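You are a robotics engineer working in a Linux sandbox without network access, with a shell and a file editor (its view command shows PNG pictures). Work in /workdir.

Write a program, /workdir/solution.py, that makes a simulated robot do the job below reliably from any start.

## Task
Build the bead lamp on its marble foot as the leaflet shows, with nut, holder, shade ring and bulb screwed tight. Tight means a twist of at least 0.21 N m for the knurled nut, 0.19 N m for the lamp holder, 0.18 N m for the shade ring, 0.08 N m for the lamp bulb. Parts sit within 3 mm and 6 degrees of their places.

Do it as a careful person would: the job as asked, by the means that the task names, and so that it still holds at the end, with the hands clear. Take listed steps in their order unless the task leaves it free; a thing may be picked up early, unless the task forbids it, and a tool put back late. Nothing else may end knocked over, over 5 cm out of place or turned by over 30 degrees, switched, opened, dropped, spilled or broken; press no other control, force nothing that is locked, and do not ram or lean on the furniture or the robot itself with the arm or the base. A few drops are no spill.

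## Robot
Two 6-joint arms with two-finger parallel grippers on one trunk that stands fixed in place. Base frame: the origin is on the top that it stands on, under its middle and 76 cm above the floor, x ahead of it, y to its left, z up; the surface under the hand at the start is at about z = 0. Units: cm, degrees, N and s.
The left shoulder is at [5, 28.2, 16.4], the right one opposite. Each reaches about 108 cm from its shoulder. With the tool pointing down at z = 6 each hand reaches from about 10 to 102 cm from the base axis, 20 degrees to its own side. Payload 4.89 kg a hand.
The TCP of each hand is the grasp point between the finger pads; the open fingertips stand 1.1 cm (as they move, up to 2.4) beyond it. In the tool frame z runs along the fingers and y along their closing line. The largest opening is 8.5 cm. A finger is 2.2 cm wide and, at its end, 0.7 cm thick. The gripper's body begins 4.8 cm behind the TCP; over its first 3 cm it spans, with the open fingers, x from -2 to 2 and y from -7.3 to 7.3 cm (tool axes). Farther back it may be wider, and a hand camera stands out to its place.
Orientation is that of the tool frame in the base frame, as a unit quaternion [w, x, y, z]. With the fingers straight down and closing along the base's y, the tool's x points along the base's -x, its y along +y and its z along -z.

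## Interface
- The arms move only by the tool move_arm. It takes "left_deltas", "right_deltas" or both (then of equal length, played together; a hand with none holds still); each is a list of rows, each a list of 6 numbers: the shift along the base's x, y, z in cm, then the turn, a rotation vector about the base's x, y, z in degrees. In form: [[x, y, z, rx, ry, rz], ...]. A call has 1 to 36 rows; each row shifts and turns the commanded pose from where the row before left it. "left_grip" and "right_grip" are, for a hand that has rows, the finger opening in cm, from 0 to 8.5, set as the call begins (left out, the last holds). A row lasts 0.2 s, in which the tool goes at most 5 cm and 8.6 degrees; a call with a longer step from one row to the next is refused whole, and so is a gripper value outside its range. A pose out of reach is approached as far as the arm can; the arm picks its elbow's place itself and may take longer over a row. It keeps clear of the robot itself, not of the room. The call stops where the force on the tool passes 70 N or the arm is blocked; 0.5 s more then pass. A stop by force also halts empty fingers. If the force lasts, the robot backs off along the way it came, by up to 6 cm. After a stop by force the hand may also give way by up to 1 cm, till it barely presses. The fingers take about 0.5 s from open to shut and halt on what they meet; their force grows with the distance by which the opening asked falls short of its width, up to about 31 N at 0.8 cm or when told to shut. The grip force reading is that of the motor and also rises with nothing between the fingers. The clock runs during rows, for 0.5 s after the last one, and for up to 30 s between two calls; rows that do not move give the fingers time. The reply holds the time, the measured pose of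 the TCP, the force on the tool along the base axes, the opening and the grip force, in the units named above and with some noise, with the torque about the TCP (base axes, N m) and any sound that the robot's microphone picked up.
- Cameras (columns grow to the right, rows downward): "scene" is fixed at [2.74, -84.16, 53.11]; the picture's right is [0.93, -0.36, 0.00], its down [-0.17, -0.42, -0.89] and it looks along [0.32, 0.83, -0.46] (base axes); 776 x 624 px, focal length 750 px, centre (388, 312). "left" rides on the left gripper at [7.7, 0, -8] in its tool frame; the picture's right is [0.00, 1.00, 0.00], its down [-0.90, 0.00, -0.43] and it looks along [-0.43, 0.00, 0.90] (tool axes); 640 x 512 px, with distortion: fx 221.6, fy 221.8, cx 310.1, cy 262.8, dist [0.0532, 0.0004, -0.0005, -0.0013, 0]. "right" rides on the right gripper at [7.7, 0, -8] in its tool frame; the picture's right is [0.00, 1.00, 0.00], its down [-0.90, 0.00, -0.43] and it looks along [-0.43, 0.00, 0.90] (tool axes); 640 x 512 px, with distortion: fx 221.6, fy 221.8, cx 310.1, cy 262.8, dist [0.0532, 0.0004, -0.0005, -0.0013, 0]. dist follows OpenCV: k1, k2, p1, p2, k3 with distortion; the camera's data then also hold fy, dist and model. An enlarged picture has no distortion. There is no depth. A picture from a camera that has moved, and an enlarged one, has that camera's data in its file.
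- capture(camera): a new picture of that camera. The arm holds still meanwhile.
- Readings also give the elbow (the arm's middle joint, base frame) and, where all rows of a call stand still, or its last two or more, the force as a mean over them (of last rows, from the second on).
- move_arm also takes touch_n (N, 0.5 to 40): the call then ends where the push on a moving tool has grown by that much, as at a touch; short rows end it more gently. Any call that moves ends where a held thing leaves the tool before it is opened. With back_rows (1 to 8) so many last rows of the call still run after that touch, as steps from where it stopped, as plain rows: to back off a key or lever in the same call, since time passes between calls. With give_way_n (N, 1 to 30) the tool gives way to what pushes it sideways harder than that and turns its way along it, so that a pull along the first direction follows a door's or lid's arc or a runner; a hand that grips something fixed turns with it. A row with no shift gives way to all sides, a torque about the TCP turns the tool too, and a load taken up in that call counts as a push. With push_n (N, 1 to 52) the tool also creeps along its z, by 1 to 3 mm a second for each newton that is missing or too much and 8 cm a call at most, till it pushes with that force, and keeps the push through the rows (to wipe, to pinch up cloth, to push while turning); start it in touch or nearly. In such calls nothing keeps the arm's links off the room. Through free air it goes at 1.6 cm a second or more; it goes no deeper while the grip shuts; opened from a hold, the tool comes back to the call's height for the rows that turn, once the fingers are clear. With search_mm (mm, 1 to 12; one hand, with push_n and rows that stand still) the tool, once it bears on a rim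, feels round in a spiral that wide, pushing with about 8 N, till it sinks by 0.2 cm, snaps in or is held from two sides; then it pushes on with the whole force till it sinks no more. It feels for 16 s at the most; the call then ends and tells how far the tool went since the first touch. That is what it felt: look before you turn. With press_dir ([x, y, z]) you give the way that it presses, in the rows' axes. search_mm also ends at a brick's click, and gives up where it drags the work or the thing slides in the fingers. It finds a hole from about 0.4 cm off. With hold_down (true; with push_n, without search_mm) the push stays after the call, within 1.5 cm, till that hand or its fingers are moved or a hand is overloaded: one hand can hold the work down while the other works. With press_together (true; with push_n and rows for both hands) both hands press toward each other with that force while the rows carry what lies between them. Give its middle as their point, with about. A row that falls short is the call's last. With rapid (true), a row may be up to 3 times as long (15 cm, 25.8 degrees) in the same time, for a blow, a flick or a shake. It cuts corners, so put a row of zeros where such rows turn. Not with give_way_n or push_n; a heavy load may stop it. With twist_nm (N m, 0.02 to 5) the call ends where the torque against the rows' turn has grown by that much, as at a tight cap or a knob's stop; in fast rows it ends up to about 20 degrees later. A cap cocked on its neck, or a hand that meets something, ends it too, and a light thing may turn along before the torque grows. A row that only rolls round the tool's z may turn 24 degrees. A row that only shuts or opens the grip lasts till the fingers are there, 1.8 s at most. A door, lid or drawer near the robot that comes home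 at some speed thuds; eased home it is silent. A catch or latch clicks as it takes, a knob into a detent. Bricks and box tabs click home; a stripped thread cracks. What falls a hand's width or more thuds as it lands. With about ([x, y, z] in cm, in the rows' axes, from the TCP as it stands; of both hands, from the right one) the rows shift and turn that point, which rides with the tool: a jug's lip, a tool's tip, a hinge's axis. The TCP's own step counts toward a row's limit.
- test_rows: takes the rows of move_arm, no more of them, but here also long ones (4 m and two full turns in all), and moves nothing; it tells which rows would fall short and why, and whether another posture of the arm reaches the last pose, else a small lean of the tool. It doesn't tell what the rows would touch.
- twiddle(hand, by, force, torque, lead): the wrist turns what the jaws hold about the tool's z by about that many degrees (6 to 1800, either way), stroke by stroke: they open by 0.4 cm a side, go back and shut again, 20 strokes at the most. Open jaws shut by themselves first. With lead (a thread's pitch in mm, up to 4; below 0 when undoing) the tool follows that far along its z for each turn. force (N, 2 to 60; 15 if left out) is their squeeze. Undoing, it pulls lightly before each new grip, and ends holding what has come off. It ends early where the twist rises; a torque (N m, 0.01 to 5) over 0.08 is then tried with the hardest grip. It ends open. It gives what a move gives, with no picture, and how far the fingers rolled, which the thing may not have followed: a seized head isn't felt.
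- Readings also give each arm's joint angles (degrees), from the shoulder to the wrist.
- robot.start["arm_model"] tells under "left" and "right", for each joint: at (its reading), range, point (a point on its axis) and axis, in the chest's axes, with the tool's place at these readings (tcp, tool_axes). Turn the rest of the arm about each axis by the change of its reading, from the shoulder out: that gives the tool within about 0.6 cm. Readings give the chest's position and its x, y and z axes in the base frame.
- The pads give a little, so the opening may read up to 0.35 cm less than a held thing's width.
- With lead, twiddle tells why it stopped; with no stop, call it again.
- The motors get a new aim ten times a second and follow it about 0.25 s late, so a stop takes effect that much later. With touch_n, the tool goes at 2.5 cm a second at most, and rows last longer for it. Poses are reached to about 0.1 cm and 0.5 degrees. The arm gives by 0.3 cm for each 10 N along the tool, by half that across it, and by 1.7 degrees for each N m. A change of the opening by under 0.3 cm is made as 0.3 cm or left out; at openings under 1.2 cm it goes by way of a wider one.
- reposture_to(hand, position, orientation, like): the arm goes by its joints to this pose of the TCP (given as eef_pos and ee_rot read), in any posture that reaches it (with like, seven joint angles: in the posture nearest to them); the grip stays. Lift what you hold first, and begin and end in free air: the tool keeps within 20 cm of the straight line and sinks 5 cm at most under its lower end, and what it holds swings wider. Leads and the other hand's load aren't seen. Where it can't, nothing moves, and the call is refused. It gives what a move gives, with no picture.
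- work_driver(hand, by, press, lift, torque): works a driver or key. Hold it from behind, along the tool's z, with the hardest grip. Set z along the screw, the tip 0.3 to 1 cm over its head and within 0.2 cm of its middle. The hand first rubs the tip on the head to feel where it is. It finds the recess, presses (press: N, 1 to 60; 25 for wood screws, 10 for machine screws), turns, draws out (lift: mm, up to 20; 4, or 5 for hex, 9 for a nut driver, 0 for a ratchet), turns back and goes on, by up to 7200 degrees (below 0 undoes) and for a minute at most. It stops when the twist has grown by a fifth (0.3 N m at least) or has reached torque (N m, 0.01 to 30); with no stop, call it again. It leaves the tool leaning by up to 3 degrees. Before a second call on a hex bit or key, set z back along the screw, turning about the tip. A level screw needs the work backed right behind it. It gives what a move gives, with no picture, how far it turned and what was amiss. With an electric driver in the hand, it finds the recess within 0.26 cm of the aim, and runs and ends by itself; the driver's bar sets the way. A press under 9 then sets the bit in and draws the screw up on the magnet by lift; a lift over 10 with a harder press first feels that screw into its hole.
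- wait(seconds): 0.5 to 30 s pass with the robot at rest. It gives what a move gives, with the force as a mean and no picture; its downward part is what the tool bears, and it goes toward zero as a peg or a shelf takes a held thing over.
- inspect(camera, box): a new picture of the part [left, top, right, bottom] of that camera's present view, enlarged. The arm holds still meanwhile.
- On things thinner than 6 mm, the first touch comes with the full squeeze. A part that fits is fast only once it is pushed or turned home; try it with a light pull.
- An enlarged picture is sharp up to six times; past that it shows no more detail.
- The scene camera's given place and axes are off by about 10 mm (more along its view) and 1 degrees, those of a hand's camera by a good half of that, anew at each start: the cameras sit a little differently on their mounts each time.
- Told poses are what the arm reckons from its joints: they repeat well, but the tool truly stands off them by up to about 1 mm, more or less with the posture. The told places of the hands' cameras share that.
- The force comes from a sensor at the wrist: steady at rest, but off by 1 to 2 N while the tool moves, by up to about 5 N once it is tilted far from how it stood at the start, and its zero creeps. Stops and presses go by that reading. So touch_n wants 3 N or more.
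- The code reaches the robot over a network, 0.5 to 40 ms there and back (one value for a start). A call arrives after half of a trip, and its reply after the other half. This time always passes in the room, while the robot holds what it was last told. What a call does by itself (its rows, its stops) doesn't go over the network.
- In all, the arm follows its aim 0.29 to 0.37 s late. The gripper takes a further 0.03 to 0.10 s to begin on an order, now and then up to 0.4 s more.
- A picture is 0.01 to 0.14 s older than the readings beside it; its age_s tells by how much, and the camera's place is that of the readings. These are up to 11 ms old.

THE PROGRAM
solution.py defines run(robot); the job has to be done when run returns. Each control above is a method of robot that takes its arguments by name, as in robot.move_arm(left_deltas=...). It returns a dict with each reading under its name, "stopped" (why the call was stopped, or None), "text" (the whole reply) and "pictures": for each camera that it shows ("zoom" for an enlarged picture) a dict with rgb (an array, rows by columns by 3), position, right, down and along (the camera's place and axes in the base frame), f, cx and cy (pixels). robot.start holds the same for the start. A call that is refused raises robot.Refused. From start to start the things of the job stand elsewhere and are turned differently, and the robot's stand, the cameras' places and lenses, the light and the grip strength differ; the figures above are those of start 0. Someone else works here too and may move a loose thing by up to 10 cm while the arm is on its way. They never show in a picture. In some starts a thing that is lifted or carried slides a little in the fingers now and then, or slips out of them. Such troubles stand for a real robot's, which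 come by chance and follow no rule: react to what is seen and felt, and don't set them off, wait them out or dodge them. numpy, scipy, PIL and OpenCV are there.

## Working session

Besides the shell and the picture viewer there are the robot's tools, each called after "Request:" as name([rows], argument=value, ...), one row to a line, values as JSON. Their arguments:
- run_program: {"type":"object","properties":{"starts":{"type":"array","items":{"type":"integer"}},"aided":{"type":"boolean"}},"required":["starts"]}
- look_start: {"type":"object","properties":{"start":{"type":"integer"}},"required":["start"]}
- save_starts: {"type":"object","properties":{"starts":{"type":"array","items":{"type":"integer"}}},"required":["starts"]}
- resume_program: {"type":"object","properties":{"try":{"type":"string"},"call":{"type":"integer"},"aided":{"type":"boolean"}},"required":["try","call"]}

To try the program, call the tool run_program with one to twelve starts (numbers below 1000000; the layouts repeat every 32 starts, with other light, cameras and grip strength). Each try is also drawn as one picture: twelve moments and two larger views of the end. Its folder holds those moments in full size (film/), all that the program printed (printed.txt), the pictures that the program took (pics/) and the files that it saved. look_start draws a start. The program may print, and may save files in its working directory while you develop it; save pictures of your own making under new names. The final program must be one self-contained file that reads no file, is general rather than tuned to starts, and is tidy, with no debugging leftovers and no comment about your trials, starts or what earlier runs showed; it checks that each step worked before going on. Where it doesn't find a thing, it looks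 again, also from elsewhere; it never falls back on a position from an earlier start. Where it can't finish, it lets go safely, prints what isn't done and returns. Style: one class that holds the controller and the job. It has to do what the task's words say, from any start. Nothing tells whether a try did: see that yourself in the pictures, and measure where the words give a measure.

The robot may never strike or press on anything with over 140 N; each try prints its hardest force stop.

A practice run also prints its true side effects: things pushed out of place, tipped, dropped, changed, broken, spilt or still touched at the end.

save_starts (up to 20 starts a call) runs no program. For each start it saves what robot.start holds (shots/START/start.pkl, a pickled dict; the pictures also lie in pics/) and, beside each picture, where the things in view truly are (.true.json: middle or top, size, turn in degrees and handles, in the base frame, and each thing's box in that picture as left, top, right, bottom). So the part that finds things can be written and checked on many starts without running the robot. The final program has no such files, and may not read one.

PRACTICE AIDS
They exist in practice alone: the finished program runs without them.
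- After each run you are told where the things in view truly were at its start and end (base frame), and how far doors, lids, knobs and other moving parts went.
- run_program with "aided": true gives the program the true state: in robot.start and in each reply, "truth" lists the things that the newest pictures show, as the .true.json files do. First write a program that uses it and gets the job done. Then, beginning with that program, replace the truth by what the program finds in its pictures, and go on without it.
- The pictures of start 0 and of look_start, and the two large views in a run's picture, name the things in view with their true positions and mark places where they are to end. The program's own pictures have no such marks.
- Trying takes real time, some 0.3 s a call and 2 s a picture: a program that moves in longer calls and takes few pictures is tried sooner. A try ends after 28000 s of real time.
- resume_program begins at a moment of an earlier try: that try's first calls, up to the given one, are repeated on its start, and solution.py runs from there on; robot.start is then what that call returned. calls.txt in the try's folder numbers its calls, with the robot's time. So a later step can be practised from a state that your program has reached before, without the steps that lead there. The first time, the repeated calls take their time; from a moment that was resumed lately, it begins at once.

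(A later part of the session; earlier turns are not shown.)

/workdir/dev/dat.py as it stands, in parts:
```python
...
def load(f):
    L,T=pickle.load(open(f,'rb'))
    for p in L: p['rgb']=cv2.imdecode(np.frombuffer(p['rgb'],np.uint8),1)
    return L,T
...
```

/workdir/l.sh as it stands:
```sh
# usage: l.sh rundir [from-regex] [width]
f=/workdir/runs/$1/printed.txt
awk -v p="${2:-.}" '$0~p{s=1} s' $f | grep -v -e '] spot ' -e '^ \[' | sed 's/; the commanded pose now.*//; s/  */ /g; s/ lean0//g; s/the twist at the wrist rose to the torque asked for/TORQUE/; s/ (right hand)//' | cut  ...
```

View /tmp/m.png

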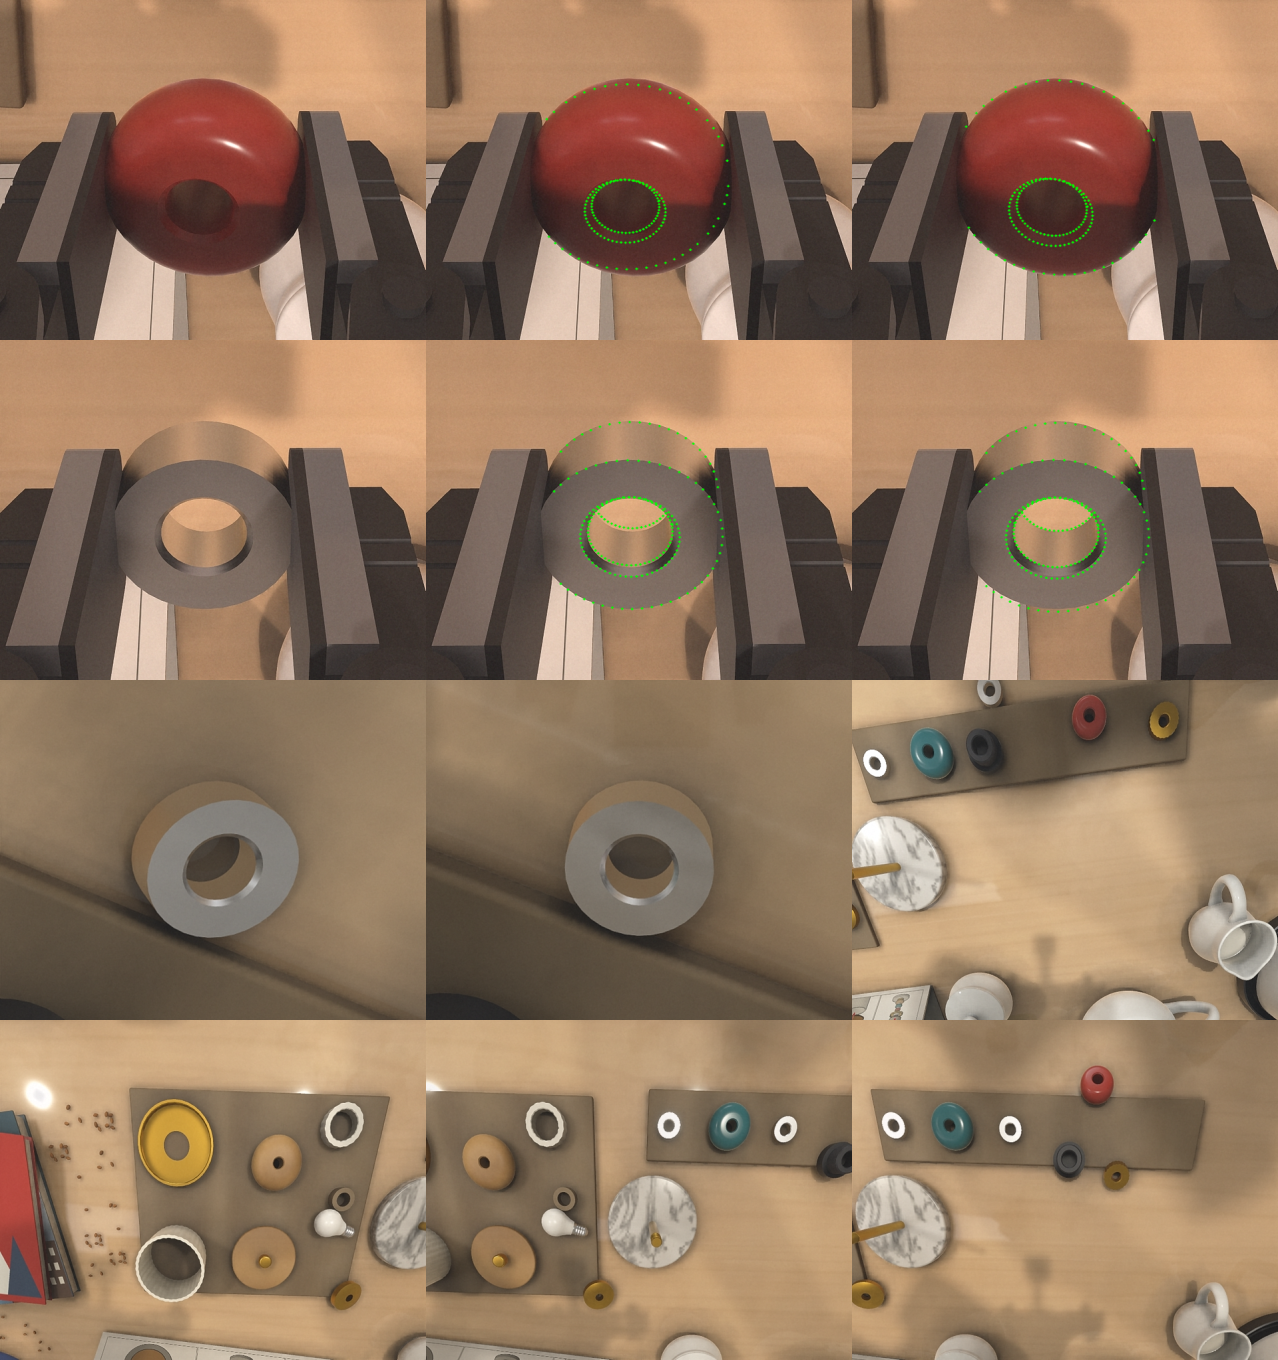

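```bash
cd /workdir; for d in runs/02[1-4]*; do echo "== $d"; awk '/start_thread \[nut\]/{s=1} s{print} /nut: done/{exit}' $d/printed.txt | grep -E "twiddle|bears|twist" | sed 's/  */ /g; s/the twist at the wrist rose to the torque asked for/TORQUE/; s/act twiddle right//; s/F \[[^]]*\]//' | cut -c1-130 | (if [[ $d == *51 ]]; then tail -8; else head -16; fi); done
```

```text
== runs/021_start33
== runs/021_start37
== runs/021_start42
== runs/021_start48
== runs/022_start34
== runs/022_start39
== runs/023_start40
== runs/023_start46
== runs/024_start35
[494|1069]  [33.87, -9.22, 13.78]  Mz -0.01 o 4.28 fingers rolled: 900.0 strokes: 6
[556|1348]  [33.91, -9.16, 13.69]  Mz 0.0 o 4.2 fingers rolled: 900.0 strokes: 6
[582|1445]  [33.91, -9.21, 13.89]  Mz -0.01 o 4.2 fingers rolled: 135.0 strokes: 3 stopped: TORQUE
-0.01 0.11 0.12 0.13 0.11 0.11 -0.03 -0.04 0.13 0.10 0.17 0.17 0.16 0.15 0.17 0.10 nut: bears a twist of 0.10 N m
[690|1829]  [33.87, -9.28, 14.03]  Mz -0.01 o 4.28 fingers rolled: 16.0 strokes: 2 stopped: TORQUE
-0.01 0.07 0.25 0.10 0.21 0.20 0.20 0.21 0.11 0.06 0.05 -0.09 0.20 0.20 0.26 0.25 nut: bears a twist of 0.26 N m
[786|2157]  [33.75, -9.26, 13.96]  Mz -0.01 o 4.24 fingers rolled: 0.0 strokes: 2 stopped: TORQUE
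-0.01 0.23 0.21 0.25 0.24 0.20 0.22 0.19 0.13 0.04 0.02 0.24 0.24 0.26 0.23 0.26 nut: bears a twist of 0.28 N m
[878|2451]  [33.9, -9.25, 13.97]  Mz 0.01 o 4.24 fingers rolled: 0.0 strokes: 2 stopped: TORQUE
0.01 0.26 0.27 0.24 0.26 0.23 0.16 0.09 -0.04 0.16 0.18 0.32 nut: bears a twist of 0.31 N m
== runs/024_start40
== runs/024_start44
== runs/024_start46
[538|1154]  [31.35, -12.48, 13.7]  Mz -0.01 o 4.2 fingers rolled: 900.0 strokes: 6
[598|1425]  [31.37, -12.44, 13.81]  Mz 0.0 o 4.28 fingers rolled: 900.0 strokes: 6
[624|1517]  [31.38, -12.5, 13.97]  Mz -0.01 o 4.16 fingers rolled: 134.0 strokes: 3 stopped: TORQUE
-0.01 0.13 0.12 0.15 0.16 0.17 0.14 0.11 -0.05 0.09 0.11 0.24 0.26 0.22 0.21 0.13 nut: bears a twist of 0.14 N m
[732|1906]  [31.3, -12.47, 13.89]  Mz -0.02 o 4.28 fingers rolled: 28.0 strokes: 2 stopped: TORQUE
-0.00 0.12 0.28 0.14 0.17 0.08 -0.03 0.08 -0.00 0.30 nut: bears a twist of 0.30 N m
== runs/024_start51
[1892|6249]  [32.08, -0.68, 14.13]  Mz 0.01 o 4.32 fingers rolled: 21.0 strokes: 2 stopped: TORQUE
0.01 0.25 0.28 0.27 0.28 0.25 0.23 0.18 0.13 0.05 0.03 -0.04 0.24 0.28 0.28 0.27 nut: bears a twist of 0.26 N m
[2012|6743]  [31.99, -0.7, 13.95]  Mz 0.02 o 4.32 fingers rolled: 225.0 strokes: 5 stopped: TORQUE
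0.03 -0.03 0.08 0.13 0.28 0.28 0.24 0.21 0.10 0.10 0.04 -0.04 0.16 0.18 0.28 0.28 nut: bears a twist of 0.25 N m
[2114|7214]  [32.09, -0.74, 14.05]  Mz 0.02 o 4.32 fingers rolled: 49.0 strokes: 2 stopped: TORQUE
0.03 0.26 0.30 0.26 0.29 0.27 0.22 0.16 0.10 0.02 0.01 0.10 0.11 0.28 0.24 0.24 nut: bears a twist of 0.22 N m
[2233|8081]  [31.94, -0.67, 14.14]  Mz 0.03 o 4.32 fingers rolled: 119.0 strokes: 4 stopped: TORQUE
0.03 0.28 0.25 0.31 0.33 nut: bears a twist of 0.30 N m
== runs/024_start57
[535|1098]  [34.55, 1.34, 13.91]  Mz -0.01 o 4.16 fingers rolled: 900.0 strokes: 6
[599|1366]  [34.54, 1.32, 13.83]  Mz -0.01 o 4.16 fingers rolled: 900.0 strokes: 6
[624|1461]  [34.54, 1.33, 13.97]  Mz 0.01 o 4.16 fingers rolled: 129.0 strokes: 3 stopped: TORQUE
0.01 0.15 0.16 0.17 0.19 0.19 0.18 0.17 0.10 0.05 0.24 0.24 0.26 0.26 0.28 0.26 nut: bears a twist of 0.26 N m
[730|1837]  [34.42, 1.34, 13.97]  Mz 0.0 o 4.21 fingers rolled: 0.0 strokes: 2 stopped: TORQUE
0.00 0.23 0.23 0.18 0.27 0.29 0.28 0.31 nut: bears a twist of 0.31 N m
== runs/024_start60
[466|1027]  [33.43, 1.74, 13.76]  Mz 0.05 o 4.16 fingers rolled: 900.0 strokes: 6
[529|1308]  [33.45, 1.82, 13.88]  Mz 0.01 o 4.19 fingers rolled: 900.0 strokes: 6
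[556|1412]  [33.46, 1.82, 13.9]  Mz 0.03 o 4.19 fingers rolled: 148.0 strokes: 3 stopped: TORQUE
0.02 -0.02 -0.00 0.02 0.16 0.15 0.18 0.19 0.17 0.19 0.14 0.11 0.05 -0.04 0.19 0.21 nut: bears a twist of 0.19 N m
[658|1804]  [33.44, 1.78, 13.94]  Mz 0.01 o 4.19 fingers rolled: 0.0 strokes: 2 stopped: TORQUE
0.02 0.09 0.21 0.20 0.21 0.21 0.20 0.18 0.11 0.06 -0.03 0.15 0.18 0.21 0.17 0.15 nut: bears a twist of 0.12 N m
[769|2211]  [33.44, 1.8, 13.97]  Mz 0.03 o 4.4 fingers rolled: 20.0 strokes: 2 stopped: TORQUE
0.03 0.13 0.17 0.23 0.24 0.23 0.21 0.16 0.08 0.02 0.02 0.26 0.25 0.26 0.26 0.24 nut: bears a twist of 0.21 N m
[871|2581]  [33.46, 1.8, 13.96]  Mz 0.03 o 4.4 fingers rolled: 20.0 strokes: 2 stopped: TORQUE
0.03 0.25 0.27 0.21 0.26 0.26 0.22 0.19 0.13 0.04 -0.02 0.25 0.28 0.28 0.27 0.28 nut: bears a twist of 0.25 N m
[978|2970]  [33.41, 1.8, 14.03]  Mz 0.03 o 4.32 fingers rolled: 20.0 strokes: 2 stopped: TORQUE
0.03 0.25 0.22 0.23 0.22 0.12 0.06 -0.02 0.03 -0.10 0.26 0.28 0.30 0.31 0.28 0.29 nut: bears a twist of 0.26 N m
[1100|3374]  [33.5, 1.87, 14.05]  Mz 0.04 o 4.32 fingers rolled: 48.0 strokes: 2 stopped: TORQUE
0.03 0.27 0.31 0.28 0.29 0.28 0.24 0.18 0.10 0.07 -0.04 0.26 0.29 0.31 0.31 0.32 nut: bears a twist of 0.28 N m
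[1198|3722]  [33.36, 1.8, 13.89]  Mz 0.02 o 4.32 fingers rolled: 49.0 strokes: 2 stopped: TORQUE
0.02 0.05 0.25 0.31 0.28 0.30 0.30 0.33 nut: bears a twist of 0.31 N m
== runs/024_start62
[508|1075]  [34.63, -2.13, 13.88]  Mz -0.01 o 4.16 fingers rolled: 900.0 strokes: 6
[572|1361]  [34.59, -2.19, 13.69]  Mz 0.04 o 4.16 fingers rolled: 900.0 strokes: 6
[599|1464]  [34.6, -2.14, 13.97]  Mz 0.04 o 4.16 fingers rolled: 125.0 strokes: 3 stopped: TORQUE
0.04 0.16 0.17 0.17 0.16 0.16 0.16 0.12 -0.01 0.16 0.13 0.17 0.17 0.17 0.17 0.18 nut: bears a twist of 0.14 N m
[713|1859]  [34.56, -2.19, 14.01]  Mz 0.03 o 4.28 fingers rolled: 18.0 strokes: 2 stopped: TORQUE
0.03 0.15 0.19 0.23 0.21 0.29 0.18 0.18 0.12 0.02 -0.01 -0.08 0.28 0.27 0.31 0.32 nut: bears a twist of 0.29 N m
[813|2206]  [34.58, -2.15, 13.99]  Mz 0.05 o 4.2 fingers rolled: 0.0 strokes: 2 stopped: TORQUE
0.05 0.35 nut: bears a twist of 0.30 N m
```

```bash
cd /workdir; grep -n twiddle runs/024_start57/calls.txt | head -5 | cut -c1-200; grep -n twiddle runs/024_start60/calls.txt | head -4 | cut -c1-200; cat dev/probe.py; cat dev/stats.py
```

```text
361:361 535.0 s twiddle
363:363 598.8 s twiddle
365:365 623.9 s twiddle
432:432 729.9 s twiddle
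512:512 899.6 s twiddle
307:307 465.6 s twiddle
309:309 528.6 s twiddle
311:311 555.6 s twiddle
379:379 658.1 s twiddle

_pt=LampBuilder.proves_tight
def _pt2(self,task):
    ok=_pt(self,task)
    if ok and self.lamp[0].centre[1]>-2:
        print('PROBE',task.name,end=' ')
        self.twist(); self.set_fingers(0)
        for _ in range(16):
            self.act('move_arm', right_deltas=[[0,0,0,0,0,-0.5]]*6+STILL*3); print(self.reading['right_moment'][2],end=' ')
        print()
        self.aim['right']=self.measured(); self.set_fingers(SHAPES[task.name].grip+1.2)
    return ok
LampBuilder.proves_tight=_pt2
import re,sys,glob,collections
S=collections.defaultdict(lambda:collections.defaultdict(list))
for f in sorted(sum([glob.glob(f'/workdir/runs/{p}*/printed.txt') for p in sys.argv[1:]],[])):
    last=None
    for l in open(f):
        m=re.search(r'\] spot .*-> <([a-z ]+) \[.* s([\d.]+)>',l)
        if m: last=(m[1],m[2]); continue
        m=re.search(r'\] (sight_guide|in_place|sits_at) \[([a-z ]+)',l)
        if m and last: S[m[1]][m[2]].append(last[1][1:])
        m=re.search(r'\] check_hold .*<([a-z ]+) \[.* s([\d.]+)>',l)
        if m: S['hold'][m[1]].append(m[2][1:])
        m=re.search(r'\] examine \[<([a-z ]+) .*? s([\d.]+)>.*-> \[<.* s([\d.]+)>',l)
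        if m: S['exam'][m[1]].append(m[3][1:])
for k,v in S.items():
    print(k,'|',' | '.join(n+' '+' '.join(sorted(x)[:3])+'..'+max(x) for n,x in v.items()))
```

```bash
cd /workdir
cat > dev/nutlib.py <<'E'
import numpy as np
STILL=[[0.0]*6]
class P:
    def __init__(s,robot): s.r=robot; s.R=robot.start
    def act(s,c,**k): s.R=getattr(s.r,c)(**k); return s.R
    def truth(s):
        T={t['name']:t for t in s.r.inspect(camera='right',box=[210,150,410,310]).get('truth',[])}
        return ' '.join(f"{k[:6]}:{T[k]['yaw']:.0f}/{T[k]['centre'][2]}" for k in ('knurled nut','red bead','oak bead','lamp foot') if k in T)
    def show(s,tag,tr=True):
        R=s.R; print(tag,f"t{R['time_s']:.0f} z{R['right_eef_pos'][2]} j{R['right_joint angles'][-1]} M{R['right_moment'][2]} F{R['right_ft_force']} o{R['right_opening']} g{R['right_finger_force']}",s.truth() if tr else '',R['stopped'] or '',flush=True)
    def turn(s,deg,n=1,**k): return s.act('move_arm',right_deltas=[[0,0,0,0,0,-deg]]*n,**k)
    def grip(s,o): return s.act('move_arm',right_deltas=STILL*5,right_grip=o)
E
cat dev/nutlib.py > solution.py; cat >> solution.py <<'E'
def run(robot):
    p=P(robot); p.show('start'); p.grip(0); p.show('grip')
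    for k in range(16):
        p.turn(0.4,8); a=p.R['right_moment'][2]; p.act('wait',seconds=1.5); p.show(f'{a}')
    p.grip(4.2); p.show('open')
E
```

```text
(no output)
```

Request:
resume_program(try="024_start57", call=365, aided=true)

```text
start 57: the program ran to its end; ended at 697 s after 53 calls; force stops 0; side effects: lamp foot is still touched; picture: runs/025_start57/film.png
truly, at the start (base frame, cm): lamp collar middle [44.0, -5.9, 1.2], turned 9.0 degrees; oak bead middle [27.9, -17.2, 2.1], turned 177.0 degrees; lamp spacer middle [24.5, 15.6, 1.3], turned -92.0 degrees; teal bead middle [24.4, 9.4, 1.9], turned -92.0 degrees; lamp spacer middle [24.2, 2.9, 1.3], turned -92.0 degrees; red bead middle [20.6, 24.9, 1.3], turned -74.0 degrees; shade dish middle [26.1, -28.5, 1.4], turned -92.0 degrees; opal shade middle [38.5, -29.0, 4.5], turned -92.0 degrees; shade lid middle [38.8, -17.8, 2.2], turned -92.0 degrees; knurled nut middle [29.0, 27.6, 1.0], turned -96.0 degrees; lamp holder middle [27.5, 22.0, 2.4], turned 48.0 degrees; shade ring middle [24.2, -10.4, 1.6], turned -92.0 degrees; lamp bulb middle [34.6, -9.4, 2.1], turned 70.0 degrees; teapot lid middle [61.1, 27.5, 12.9], turned 108.0 degrees; leaflet middle [62.4, -21.2, 13.3], turned -98.0 degrees; teapot middle [61.3, 27.1, 5.9], turned 108.0 degrees
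truly, at the end (base frame, cm): lamp collar middle [34.5, 1.3, 2.3], turned -47.0 degrees; oak bead middle [34.4, 1.4, 4.2], turned -166.0 degrees; teal bead middle [34.4, 1.4, 7.5], turned -131.0 degrees; lamp spacer middle [34.5, 1.4, 9.0], turned -103.0 degrees; red bead middle [34.4, 1.3, 10.3], turned -88.0 degrees; shade dish middle [26.1, -28.5, 1.4], turned -91.0 degrees; opal shade middle [38.5, -29.0, 4.5], turned -91.0 degrees; shade lid middle [38.7, -17.8, 2.2], turned -91.0 degrees; knurled nut middle [34.4, 1.4, 11.7], turned -82.0 degrees; lamp holder middle [27.5, 22.0, 2.4], turned 48.0 degrees; shade ring middle [24.2, -10.4, 1.6], turned -91.0 degrees; lamp bulb middle [34.6, -9.4, 2.1], turned 67.0 degrees; lamp foot middle [34.4, 1.4, 6.6], turned -94.0 degrees; lamp bead board middle [24.6, 18.6, 0.4], turned -92.0 degrees; sugar bowl middle [53.7, 7.3, 3.3], turned 88.0 degrees; sugar bowl lid middle [53.7, 7.3, 7.6], turned 88.0 degrees
truly, parts that move: kettle lid turns from 0 (shut) to 82 (open) degrees: -0 at the start, -0 to -0 on the way, -0 at the end
start t624 z13.99 j81.8 M0.01 F[0.2, 0.7, 0.7] o4.16 g0.1 knurle:-66/11.7 red be:-74/10.3 oak be:-163/4.2 lamp f:-92/6.6 the twist at the wrist rose to the torque asked for
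grip t626 z14.01 j81.8 M0.04 F[-0.1, 0.7, 1.3] o2.88 g37.8 knurle:-66/11.7 red be:-74/10.3 oak be:-163/4.2 lamp f:-92/6.6 
0.33 t630 z14.01 j84.8 M0.16 F[0.5, 0.9, 0.2] o2.88 g38.2 knurle:-67/11.7 red be:-76/10.3 oak be:-163/4.2 lamp f:-92/6.6 
0.35 t634 z14.01 j87.9 M0.17 F[-2.9, 1.0, 0.0] o2.88 g37.6 knurle:-69/11.7 red be:-77/10.3 oak be:-163/4.2 lamp f:-92/6.6 
0.35 t639 z14.01 j91.3 M0.17 F[0.4, 0.7, 0.4] o2.88 g38.2 knurle:-70/11.7 red be:-78/10.3 oak be:-164/4.2 lamp f:-92/6.6 
0.26 t643 z14.01 j94.3 M0.2 F[-3.1, 1.2, 0.8] o2.88 g37.8 knurle:-71/11.7 red be:-79/10.3 oak be:-164/4.2 lamp f:-92/6.6 
0.24 t647 z14.01 j97.5 M0.19 F[0.5, 1.3, 0.2] o2.88 g37.9 knurle:-72/11.7 red be:-80/10.3 oak be:-164/4.2 lamp f:-92/6.6 
0.24 t652 z14.0 j100.6 M0.18 F[0.4, 1.0, 0.2] o2.88 g38.3 knurle:-72/11.7 red be:-80/10.3 oak be:-164/4.2 lamp f:-92/6.6 
0.16 t656 z14.01 j104.1 M0.14 F[-0.1, 1.2, 0.7] o2.83 g38.0 knurle:-72/11.7 red be:-80/10.3 oak be:-164/4.2 lamp f:-92/6.6 
0.1 t660 z14.01 j107.5 M0.07 F[0.1, 0.5, 0.3] o2.83 g38.1 knurle:-72/11.7 red be:-80/10.3 oak be:-164/4.2 lamp f:-92/6.6 
0.03 t664 z14.01 j110.7 M-0.01 F[0.9, 1.0, 0.2] o2.81 g37.4 knurle:-72/11.7 red be:-80/10.3 oak be:-164/4.2 lamp f:-92/6.6 
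0.25 t669 z14.02 j113.6 M0.13 F[2.9, 5.6, 0.1] o2.76 g37.9 knurle:-72/11.7 red be:-80/10.3 oak be:-164/4.2 lamp f:-92/6.6 
0.45 t673 z14.02 j116.9 M0.3 F[-1.2, 0.1, 5.1] o2.76 g37.9 knurle:-73/11.7 red be:-81/10.3 oak be:-164/4.2 lamp f:-92/6.6 
0.47 t678 z14.02 j120.0 M0.22 F[-0.3, 0.9, 0.8] o2.81 g37.8 knurle:-75/11.7 red be:-83/10.3 oak be:-165/4.2 lamp f:-93/6.6 
0.55 t682 z14.01 j123.0 M0.29 F[-3.5, 1.7, 0.4] o2.81 g37.5 knurle:-78/11.7 red be:-85/10.3 oak be:-165/4.2 lamp f:-93/6.6 
0.5 t686 z14.01 j126.3 M0.25 F[-3.2, 0.6, 0.3] o2.83 g38.0 knurle:-79/11.7 red be:-86/10.3 oak be:-166/4.2 lamp f:-93/6.6 
0.46 t690 z13.99 j129.4 M0.23 F[-2.9, 2.2, 0.1] o2.83 g37.8 knurle:-81/11.7 red be:-87/10.3 oak be:-166/4.2 lamp f:-94/6.6 
0.43 t695 z13.99 j132.6 M0.35 F[-4.9, -0.5, 3.6] o2.83 g37.4 knurle:-82/11.7 red be:-88/10.3 oak be:-166/4.2 lamp f:-94/6.6 
open t697 z13.99 j132.6 M0.02 F[0.1, 0.9, 0.1] o4.23 g0.1 knurle:-82/11.7 red be:-88/10.3 oak be:-166/4.2 lamp f:-94/6.6
```

```bash
cd /workdir; cat dev/nutlib.py > solution.py; cat >> solution.py <<'E'
def run(robot):
    p=P(robot); p.act('move_arm',right_deltas=[[0,0,-0.1,0,0,0]]*2); p.grip(0); p.show('grip')
    for k in range(12):
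        p.turn(0.12,36); a=[p.R['right_moment'][2]]
        for w in (1,1,1)+((5,5) if k in (3,9) else ()): p.act('wait',seconds=w); a.append(p.R['right_moment'][2])
        p.show(f'{a}')
    p.grip(4.2); p.show('open')
E
```

```text
(no output)
```

Request:
resume_program(try="024_start57", call=365, aided=true)

```text
start 57: the program ran to its end; ended at 801 s after 69 calls; force stops 0; side effects: lamp foot is still touched; picture: runs/026_start57/film.png
truly, at the start (base frame, cm): lamp collar middle [44.0, -5.9, 1.2], turned 9.0 degrees; oak bead middle [27.9, -17.2, 2.1], turned 177.0 degrees; lamp spacer middle [24.5, 15.6, 1.3], turned -92.0 degrees; teal bead middle [24.4, 9.4, 1.9], turned -92.0 degrees; lamp spacer middle [24.2, 2.9, 1.3], turned -92.0 degrees; red bead middle [20.6, 24.9, 1.3], turned -74.0 degrees; shade dish middle [26.1, -28.5, 1.4], turned -92.0 degrees; opal shade middle [38.5, -29.0, 4.5], turned -92.0 degrees; shade lid middle [38.8, -17.8, 2.2], turned -92.0 degrees; knurled nut middle [29.0, 27.6, 1.0], turned -96.0 degrees; lamp holder middle [27.5, 22.0, 2.4], turned 48.0 degrees; shade ring middle [24.2, -10.4, 1.6], turned -92.0 degrees; lamp bulb middle [34.6, -9.4, 2.1], turned 70.0 degrees; teapot lid middle [61.1, 27.5, 12.9], turned 108.0 degrees; leaflet middle [62.4, -21.2, 13.3], turned -98.0 degrees; teapot middle [61.3, 27.1, 5.9], turned 108.0 degrees
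truly, at the end (base frame, cm): lamp collar middle [34.5, 1.3, 2.3], turned -47.0 degrees; oak bead middle [34.5, 1.4, 4.2], turned -167.0 degrees; lamp spacer middle [34.5, 1.4, 5.9], turned -150.0 degrees; teal bead middle [34.5, 1.4, 7.5], turned -134.0 degrees; lamp spacer middle [34.5, 1.4, 9.0], turned -107.0 degrees; red bead middle [34.4, 1.3, 10.3], turned -93.0 degrees; shade dish middle [26.1, -28.5, 1.4], turned -91.0 degrees; opal shade middle [38.5, -29.0, 4.5], turned -91.0 degrees; shade lid middle [38.7, -17.8, 2.2], turned -91.0 degrees; knurled nut middle [34.5, 1.4, 11.7], turned -87.0 degrees; lamp holder middle [27.5, 22.0, 2.4], turned 48.0 degrees; shade ring middle [24.2, -10.4, 1.6], turned -91.0 degrees; lamp bulb middle [34.6, -9.4, 2.1], turned 67.0 degrees; lamp foot middle [34.5, 1.4, 6.6], turned -94.0 degrees; lamp bead board middle [24.6, 18.6, 0.4], turned -92.0 degrees; sugar bowl middle [53.7, 7.3, 3.3], turned 88.0 degrees
grip t627 z13.81 j81.8 M0.07 F[0.1, 0.8, 1.5] o2.88 g38.4 knurle:-66/11.7 red be:-74/10.3 oak be:-163/4.2 lamp f:-92/6.6 
[0.34, 0.19, 0.19, 0.17] t639 z13.81 j86.2 M0.17 F[0.5, 1.0, 0.9] o2.88 g37.8 knurle:-70/11.7 red be:-78/10.3 oak be:-163/4.2 lamp f:-92/6.6 
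[0.33, 0.23, 0.23, 0.15] t652 z13.81 j90.1 M0.15 F[0.2, 0.8, 0.6] o2.88 g37.6 knurle:-73/11.7 red be:-81/10.3 oak be:-164/4.2 lamp f:-92/6.6 
[0.38, 0.24, 0.23, 0.19] t664 z13.8 j94.5 M0.19 F[0.5, 0.5, 0.5] o2.88 g38.1 knurle:-76/11.7 red be:-83/10.3 oak be:-165/4.2 lamp f:-93/6.6 
[0.33, 0.26, 0.19, 0.23, 0.16, 0.14] t688 z13.8 j99.1 M0.14 F[-3.4, 0.7, 0.8] o2.88 g38.0 knurle:-78/11.7 red be:-85/10.3 oak be:-165/4.2 lamp f:-93/6.6 
[0.29, 0.21, 0.19, 0.17] t700 z13.8 j103.2 M0.17 F[0.7, 1.6, 0.3] o2.88 g37.7 knurle:-79/11.7 red be:-86/10.3 oak be:-165/4.2 lamp f:-93/6.6 
[0.25, 0.18, 0.22, 0.11] t713 z13.79 j107.5 M0.11 F[0.2, 0.7, 0.9] o2.88 g38.0 knurle:-79/11.7 red be:-87/10.3 oak be:-165/4.2 lamp f:-93/6.6 
[0.18, 0.14, 0.09, 0.09] t725 z13.79 j112.0 M0.09 F[0.5, 1.0, 1.0] o2.83 g37.9 knurle:-79/11.7 red be:-87/10.3 oak be:-165/4.2 lamp f:-93/6.6 
[0.01, 0.0, -0.08, -0.04] t738 z13.79 j116.5 M-0.04 F[0.9, 1.5, 0.8] o2.81 g37.1 knurle:-79/11.7 red be:-87/10.3 oak be:-166/4.2 lamp f:-93/6.6 
[0.22, 0.17, 0.13, 0.09] t750 z13.79 j120.4 M0.09 F[-3.5, 0.9, 0.3] o2.76 g37.8 knurle:-79/11.7 red be:-87/10.3 oak be:-166/4.2 lamp f:-93/6.6 
[0.38, 0.34, 0.25, 0.19, 0.11, 0.2] t774 z13.79 j124.5 M0.2 F[-3.7, 1.1, -0.1] o2.76 g38.0 knurle:-81/11.7 red be:-89/10.3 oak be:-166/4.2 lamp f:-93/6.6 
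[0.54, 0.28, 0.32, 0.31] t786 z13.79 j129.0 M0.31 F[-4.1, 0.7, 0.2] o2.81 g37.6 knurle:-84/11.7 red be:-91/10.3 oak be:-167/4.2 lamp f:-93/6.6 
[0.42, 0.24, 0.19, 0.18] t799 z13.76 j133.2 M0.18 F[-3.0, 1.5, 0.5] o2.81 g37.7 knurle:-87/11.7 red be:-93/10.3 oak be:-167/4.2 lamp f:-94/6.6 
open t800 z13.78 j133.6 M0.01 F[-0.4, 0.5, 0.5] o4.21 g0.0 knurle:-87/11.7 red be:-93/10.3 oak be:-167/4.2 lamp f:-94/6.6
```

```bash
cd /workdir; cat dev/nutlib.py > solution.py; cat >> solution.py <<'E'
def run(robot):
    p=P(robot); p.act('move_arm',right_deltas=[[0,0,-0.1,0,0,0]]*2); p.grip(0); p.show('grip')
    for level in (0.15,0.2,0.2,0.25,0.25,0.3):
        a=[]
        for k in range(24):
            p.turn(float(np.clip((level-p.R['right_moment'][2])*1.2,0.01,0.3))); a.append(p.R['right_moment'][2])
        p.show(f'{level} mean {np.mean(a[2:]):.2f} sd {np.std(a[2:]):.2f} max {max(a)}')
    p.grip(4.2); p.show('open')
    for tq in (0.35,0.42,0.5):
        p.act('twiddle',hand='right',by=90,force=30,lead=0.5,torque=tq); p.show(f'tw{tq} '+p.R['text'][-160:-60].replace('\n',' ')[-60:])
E
cd dev; cat > a_.py <<'E'
import pickle
for s in (35,46,51,57,60,62):
    V=pickle.load(open(f'/workdir/runs/024_start{s}/views.pkl','rb'))
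    for v in V:
        if v['who']=='in_place' and v['task']=='nut': print(s,[(t['name'],t['yaw']) for t in v['truth'] if t['name'] in('knurled nut','lamp foot','lamp collar')])
E
python a_.py | grep ^57
```

```text
57 [('lamp collar', -47.0), ('knurled nut', -84.0), ('lamp foot', -94.0)]
57 [('lamp collar', -47.0), ('knurled nut', -84.0), ('lamp foot', -94.0)]
```

Request:
resume_program(try="024_start57", call=365, aided=true)

```text
start 57: the program ran to its end; ended at 804 s after 161 calls; force stops 0; side effects: lamp foot is still touched; picture: runs/027_start57/film.png
truly, at the start (base frame, cm): lamp collar middle [44.0, -5.9, 1.2], turned 9.0 degrees; oak bead middle [27.9, -17.2, 2.1], turned 177.0 degrees; lamp spacer middle [24.5, 15.6, 1.3], turned -92.0 degrees; teal bead middle [24.4, 9.4, 1.9], turned -92.0 degrees; lamp spacer middle [24.2, 2.9, 1.3], turned -92.0 degrees; red bead middle [20.6, 24.9, 1.3], turned -74.0 degrees; shade dish middle [26.1, -28.5, 1.4], turned -92.0 degrees; opal shade middle [38.5, -29.0, 4.5], turned -92.0 degrees; shade lid middle [38.8, -17.8, 2.2], turned -92.0 degrees; knurled nut middle [29.0, 27.6, 1.0], turned -96.0 degrees; lamp holder middle [27.5, 22.0, 2.4], turned 48.0 degrees; shade ring middle [24.2, -10.4, 1.6], turned -92.0 degrees; lamp bulb middle [34.6, -9.4, 2.1], turned 70.0 degrees; teapot lid middle [61.1, 27.5, 12.9], turned 108.0 degrees; leaflet middle [62.4, -21.2, 13.3], turned -98.0 degrees; teapot middle [61.3, 27.1, 5.9], turned 108.0 degrees
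truly, at the end (base frame, cm): lamp collar middle [34.5, 1.3, 2.4], turned -46.0 degrees; oak bead middle [34.5, 1.4, 4.2], turned -165.0 degrees; lamp spacer middle [34.5, 1.3, 5.9], turned -145.0 degrees; teal bead middle [34.5, 1.3, 7.5], turned -127.0 degrees; lamp spacer middle [34.5, 1.4, 9.0], turned -99.0 degrees; red bead middle [34.5, 1.3, 10.3], turned -83.0 degrees; shade dish middle [26.1, -28.5, 1.4], turned -91.0 degrees; opal shade middle [38.5, -29.0, 4.5], turned -91.0 degrees; shade lid middle [38.7, -17.8, 2.2], turned -91.0 degrees; knurled nut middle [34.5, 1.3, 11.7], turned -75.0 degrees; lamp holder middle [27.5, 22.0, 2.4], turned 48.0 degrees; shade ring middle [24.2, -10.4, 1.6], turned -91.0 degrees; lamp bulb middle [34.6, -9.4, 2.1], turned 67.0 degrees; lamp foot middle [34.5, 1.3, 6.6], turned -93.0 degrees; lamp bead board middle [24.6, 18.6, 0.4], turned -92.0 degrees; sugar bowl middle [53.7, 7.3, 3.3], turned 88.0 degrees
grip t627 z13.81 j81.8 M0.07 F[0.1, 0.8, 1.5] o2.88 g38.4 knurle:-66/11.7 red be:-74/10.3 oak be:-163/4.2 lamp f:-92/6.6 
0.15 mean 0.15 sd 0.03 max 0.25 t647 z13.81 j82.2 M0.2 F[0.2, -0.1, 1.1] o2.88 g37.8 knurle:-66/11.7 red be:-75/10.3 oak be:-163/4.2 lamp f:-92/6.6 
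0.2 mean 0.17 sd 0.04 max 0.26 t667 z13.81 j83.2 M0.11 F[0.8, 0.4, 0.9] o2.88 g37.8 knurle:-67/11.7 red be:-76/10.3 oak be:-163/4.2 lamp f:-92/6.6 
0.2 mean 0.17 sd 0.04 max 0.26 t687 z13.81 j84.2 M0.19 F[-0.3, 0.2, 1.8] o2.88 g37.9 knurle:-68/11.7 red be:-76/10.3 oak be:-163/4.2 lamp f:-92/6.6 
0.25 mean 0.18 sd 0.04 max 0.26 t707 z13.8 j85.9 M0.15 F[0.4, 0.3, 0.8] o2.88 g38.4 knurle:-69/11.7 red be:-78/10.3 oak be:-164/4.2 lamp f:-92/6.6 
0.25 mean 0.19 sd 0.03 max 0.26 t727 z13.8 j87.7 M0.18 F[-0.2, 0.6, 0.9] o2.88 g37.5 knurle:-71/11.7 red be:-79/10.3 oak be:-164/4.2 lamp f:-92/6.6 
0.3 mean 0.23 sd 0.05 max 0.37 t747 z13.8 j90.2 M0.18 F[-0.5, 0.5, 1.5] o2.88 g37.7 knurle:-73/11.7 red be:-81/10.3 oak be:-164/4.2 lamp f:-93/6.6 
open t749 z13.81 j90.2 M-0.01 F[-0.4, 0.8, 0.9] o4.16 g0.1 knurle:-73/11.7 red be:-81/10.3 oak be:-164/4.2 lamp f:-93/6.6 
tw0.35 1], [-0.0004, -0.0001, 1.0]] fingers rolled: 0.0 strokes: 2  t761 z13.86 j91.2 M0.01 F[0.3, 0.7, 0.4] o4.28 g0.2 knurle:-73/11.7 red be:-81/10.3 oak be:-164/4.2 lamp f:-93/6.6 the twist at the wrist rose to the torque asked for
tw0.42 ], [-0.0004, -0.0001, 1.0]] fingers rolled: 20.0 strokes: 2  t774 z13.96 j116.5 M0.02 F[-0.1, 0.9, 0.5] o4.28 g0.0 knurle:-74/11.7 red be:-82/10.3 oak be:-165/4.2 lamp f:-93/6.6 the twist at the wrist rose to the torque asked for
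tw0.5 ], [-0.0004, -0.0001, 1.0]] fingers rolled: 31.0 strokes: 4  t804 z14.06 j119.6 M-0.03 F[-0.3, 0.9, 0.5] o4.21 g0.0 knurle:-75/11.7 red be:-83/10.3 oak be:-165/4.2 lamp f:-93/6.6 the twist at the wrist rose to the torque asked for
```

```bash
cd /workdir; bash l.sh 024_start44 '532\\|' 250 | head -14; tail -60 runs/024_start44/calls.txt | head -50 | awk '{printf "%s:%s ",$2,$4}'; echo; tail -70 runs/024_start57/calls.txt | awk '{printf "%s:%s ",$2,$4}'; ls runs/024_start57/film runs/024_start44/film; tail -3 runs/024_start57/calls.txt
```

```text
[532|884] act move_arm right [31.8, -2.83, 15.15] F [1.6, -0.7, -0.1] Mz 0.0 o 4.91 heard: thud
[539|895] in_place [red bead] -> False <red bead [31.78 -2.54 10.28] t8.5 s0.05> TRUE d[8.38 4.36 9.38] t0
Setback: the red bead is not in its place
[550|909] in_place [red bead] -> False <red bead [31.99 -3.09 10.24] t5.2 s0.06> TRUE d[8.59 3.81 9.34] t0
[559|924] survey [red bead] -> None ring(23,-15 t1 s0.81) shade(37,-34 t0 s0.78) bulb stand(31,-14 t2 s0.75) nut(22,30 t16 s0.74) dish(24,-33 t8 s0.65) holder(21,13 t1 s0.63) lid(37,-23 t2 s0.62) bulb(29,-17 t70 s0.59) red bead(23,-7 t24 s0.53)
Setback: there is no clear way for the hand
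Setback: there is no clear way for the hand
Setback: there is no clear way for the hand
Stopped: there is no clear way for the hand. Not done: red bead, nut, holder, dish, ring, bulb, shade, lid.
cpu 59.82972921 
534.8:move_arm 534.8:inspect 535.1:test_rows 537.0:move_arm 537.0:inspect 537.3:test_rows 539.2:move_arm 539.2:inspect 541.0:wait 542.9:move_arm 544.0:move_arm 544.0:test_rows 545.9:move_arm 545.9:inspect 546.1:test_rows 548.0:move_arm 548.0:inspect 548.4:test_rows 550.2:move_arm 550.3:inspect 550.6:test_rows 553.2:move_arm 553.3:inspect 553.3:test_rows 556.0:move_arm 556.0:inspect 556.1:test_rows 558.7:move_arm 558.8:inspect 563.4:test_rows 563.4:test_rows 567.9:move_arm 567.9:inspect 569.5:wait 571.4:move_arm 575.4:move_arm 575.5:test_rows 575.5:test_rows 577.4:move_arm 577.4:inspect 579.0:wait 580.9:move_arm 585.0:move_arm 585.0:test_rows 585.0:test_rows 586.9:move_arm 587.0:inspect 588.5:wait 590.4:move_arm 594.5:move_arm 
1105.0:move_arm 1106.0:wait 1107.0:wait 1108.1:wait 1109.9:move_arm 1111.3:move_arm 1111.4:test_rows 1114.0:move_arm 1114.0:inspect 1114.4:test_rows 1116.2:move_arm 1116.2:inspect 1120.6:move_arm 1122.5:reposture_to 1122.6:test_rows 1125.2:move_arm 1127.2:reposture_to 1129.2:reposture_to 1129.2:test_rows 1129.3:test_rows 1133.5:move_arm 1133.5:inspect 1135.2:wait 1137.0:move_arm 1142.0:move_arm 1142.1:test_rows 1142.1:test_rows 1143.9:move_arm 1144.0:inspect 1145.6:wait 1147.4:move_arm 1152.4:move_arm 1152.5:test_rows 1152.5:test_rows 1154.3:move_arm 1154.4:inspect 1156.0:wait 1157.8:move_arm 1162.8:move_arm 1162.9:test_rows 1162.9:test_rows 1164.8:move_arm 1164.8:inspect 1166.4:wait 1168.2:move_arm 1173.0:move_arm 1173.1:test_rows 1173.1:test_rows 1175.0:move_arm 1175.0:inspect 1176.6:wait 1178.4:move_arm 1183.2:move_arm 1183.3:test_rows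 1183.3:test_rows 1185.2:move_arm 1185.2:inspect 1186.8:wait 1188.6:move_arm 1193.7:move_arm 1193.7:test_rows 1193.8:test_rows 1195.6:move_arm 1195.6:inspect 1197.2:wait 1199.0:move_arm 1204.1:move_arm 1204.1:test_rows 1207.5:move_arm 1209.5:reposture_to runs/024_start44/film:
00_0s.png
01_29s.png
02_59s.png
03_82s.png
04_136s.png
05_172s.png
06_205s.png
07_260s.png
08_323s.png
09_400s.png
10_496s.png
11_610s.png

runs/024_start57/film:
00_0s.png
01_41s.png
02_70s.png
03_136s.png
04_172s.png
05_240s.png
06_301s.png
07_416s.png
08_599s.png
09_823s.png
10_1001s.png
11_1210s.png
687 1204.1 s test_rows
688 1207.5 s move_arm
689 1209.5 s reposture_to
```

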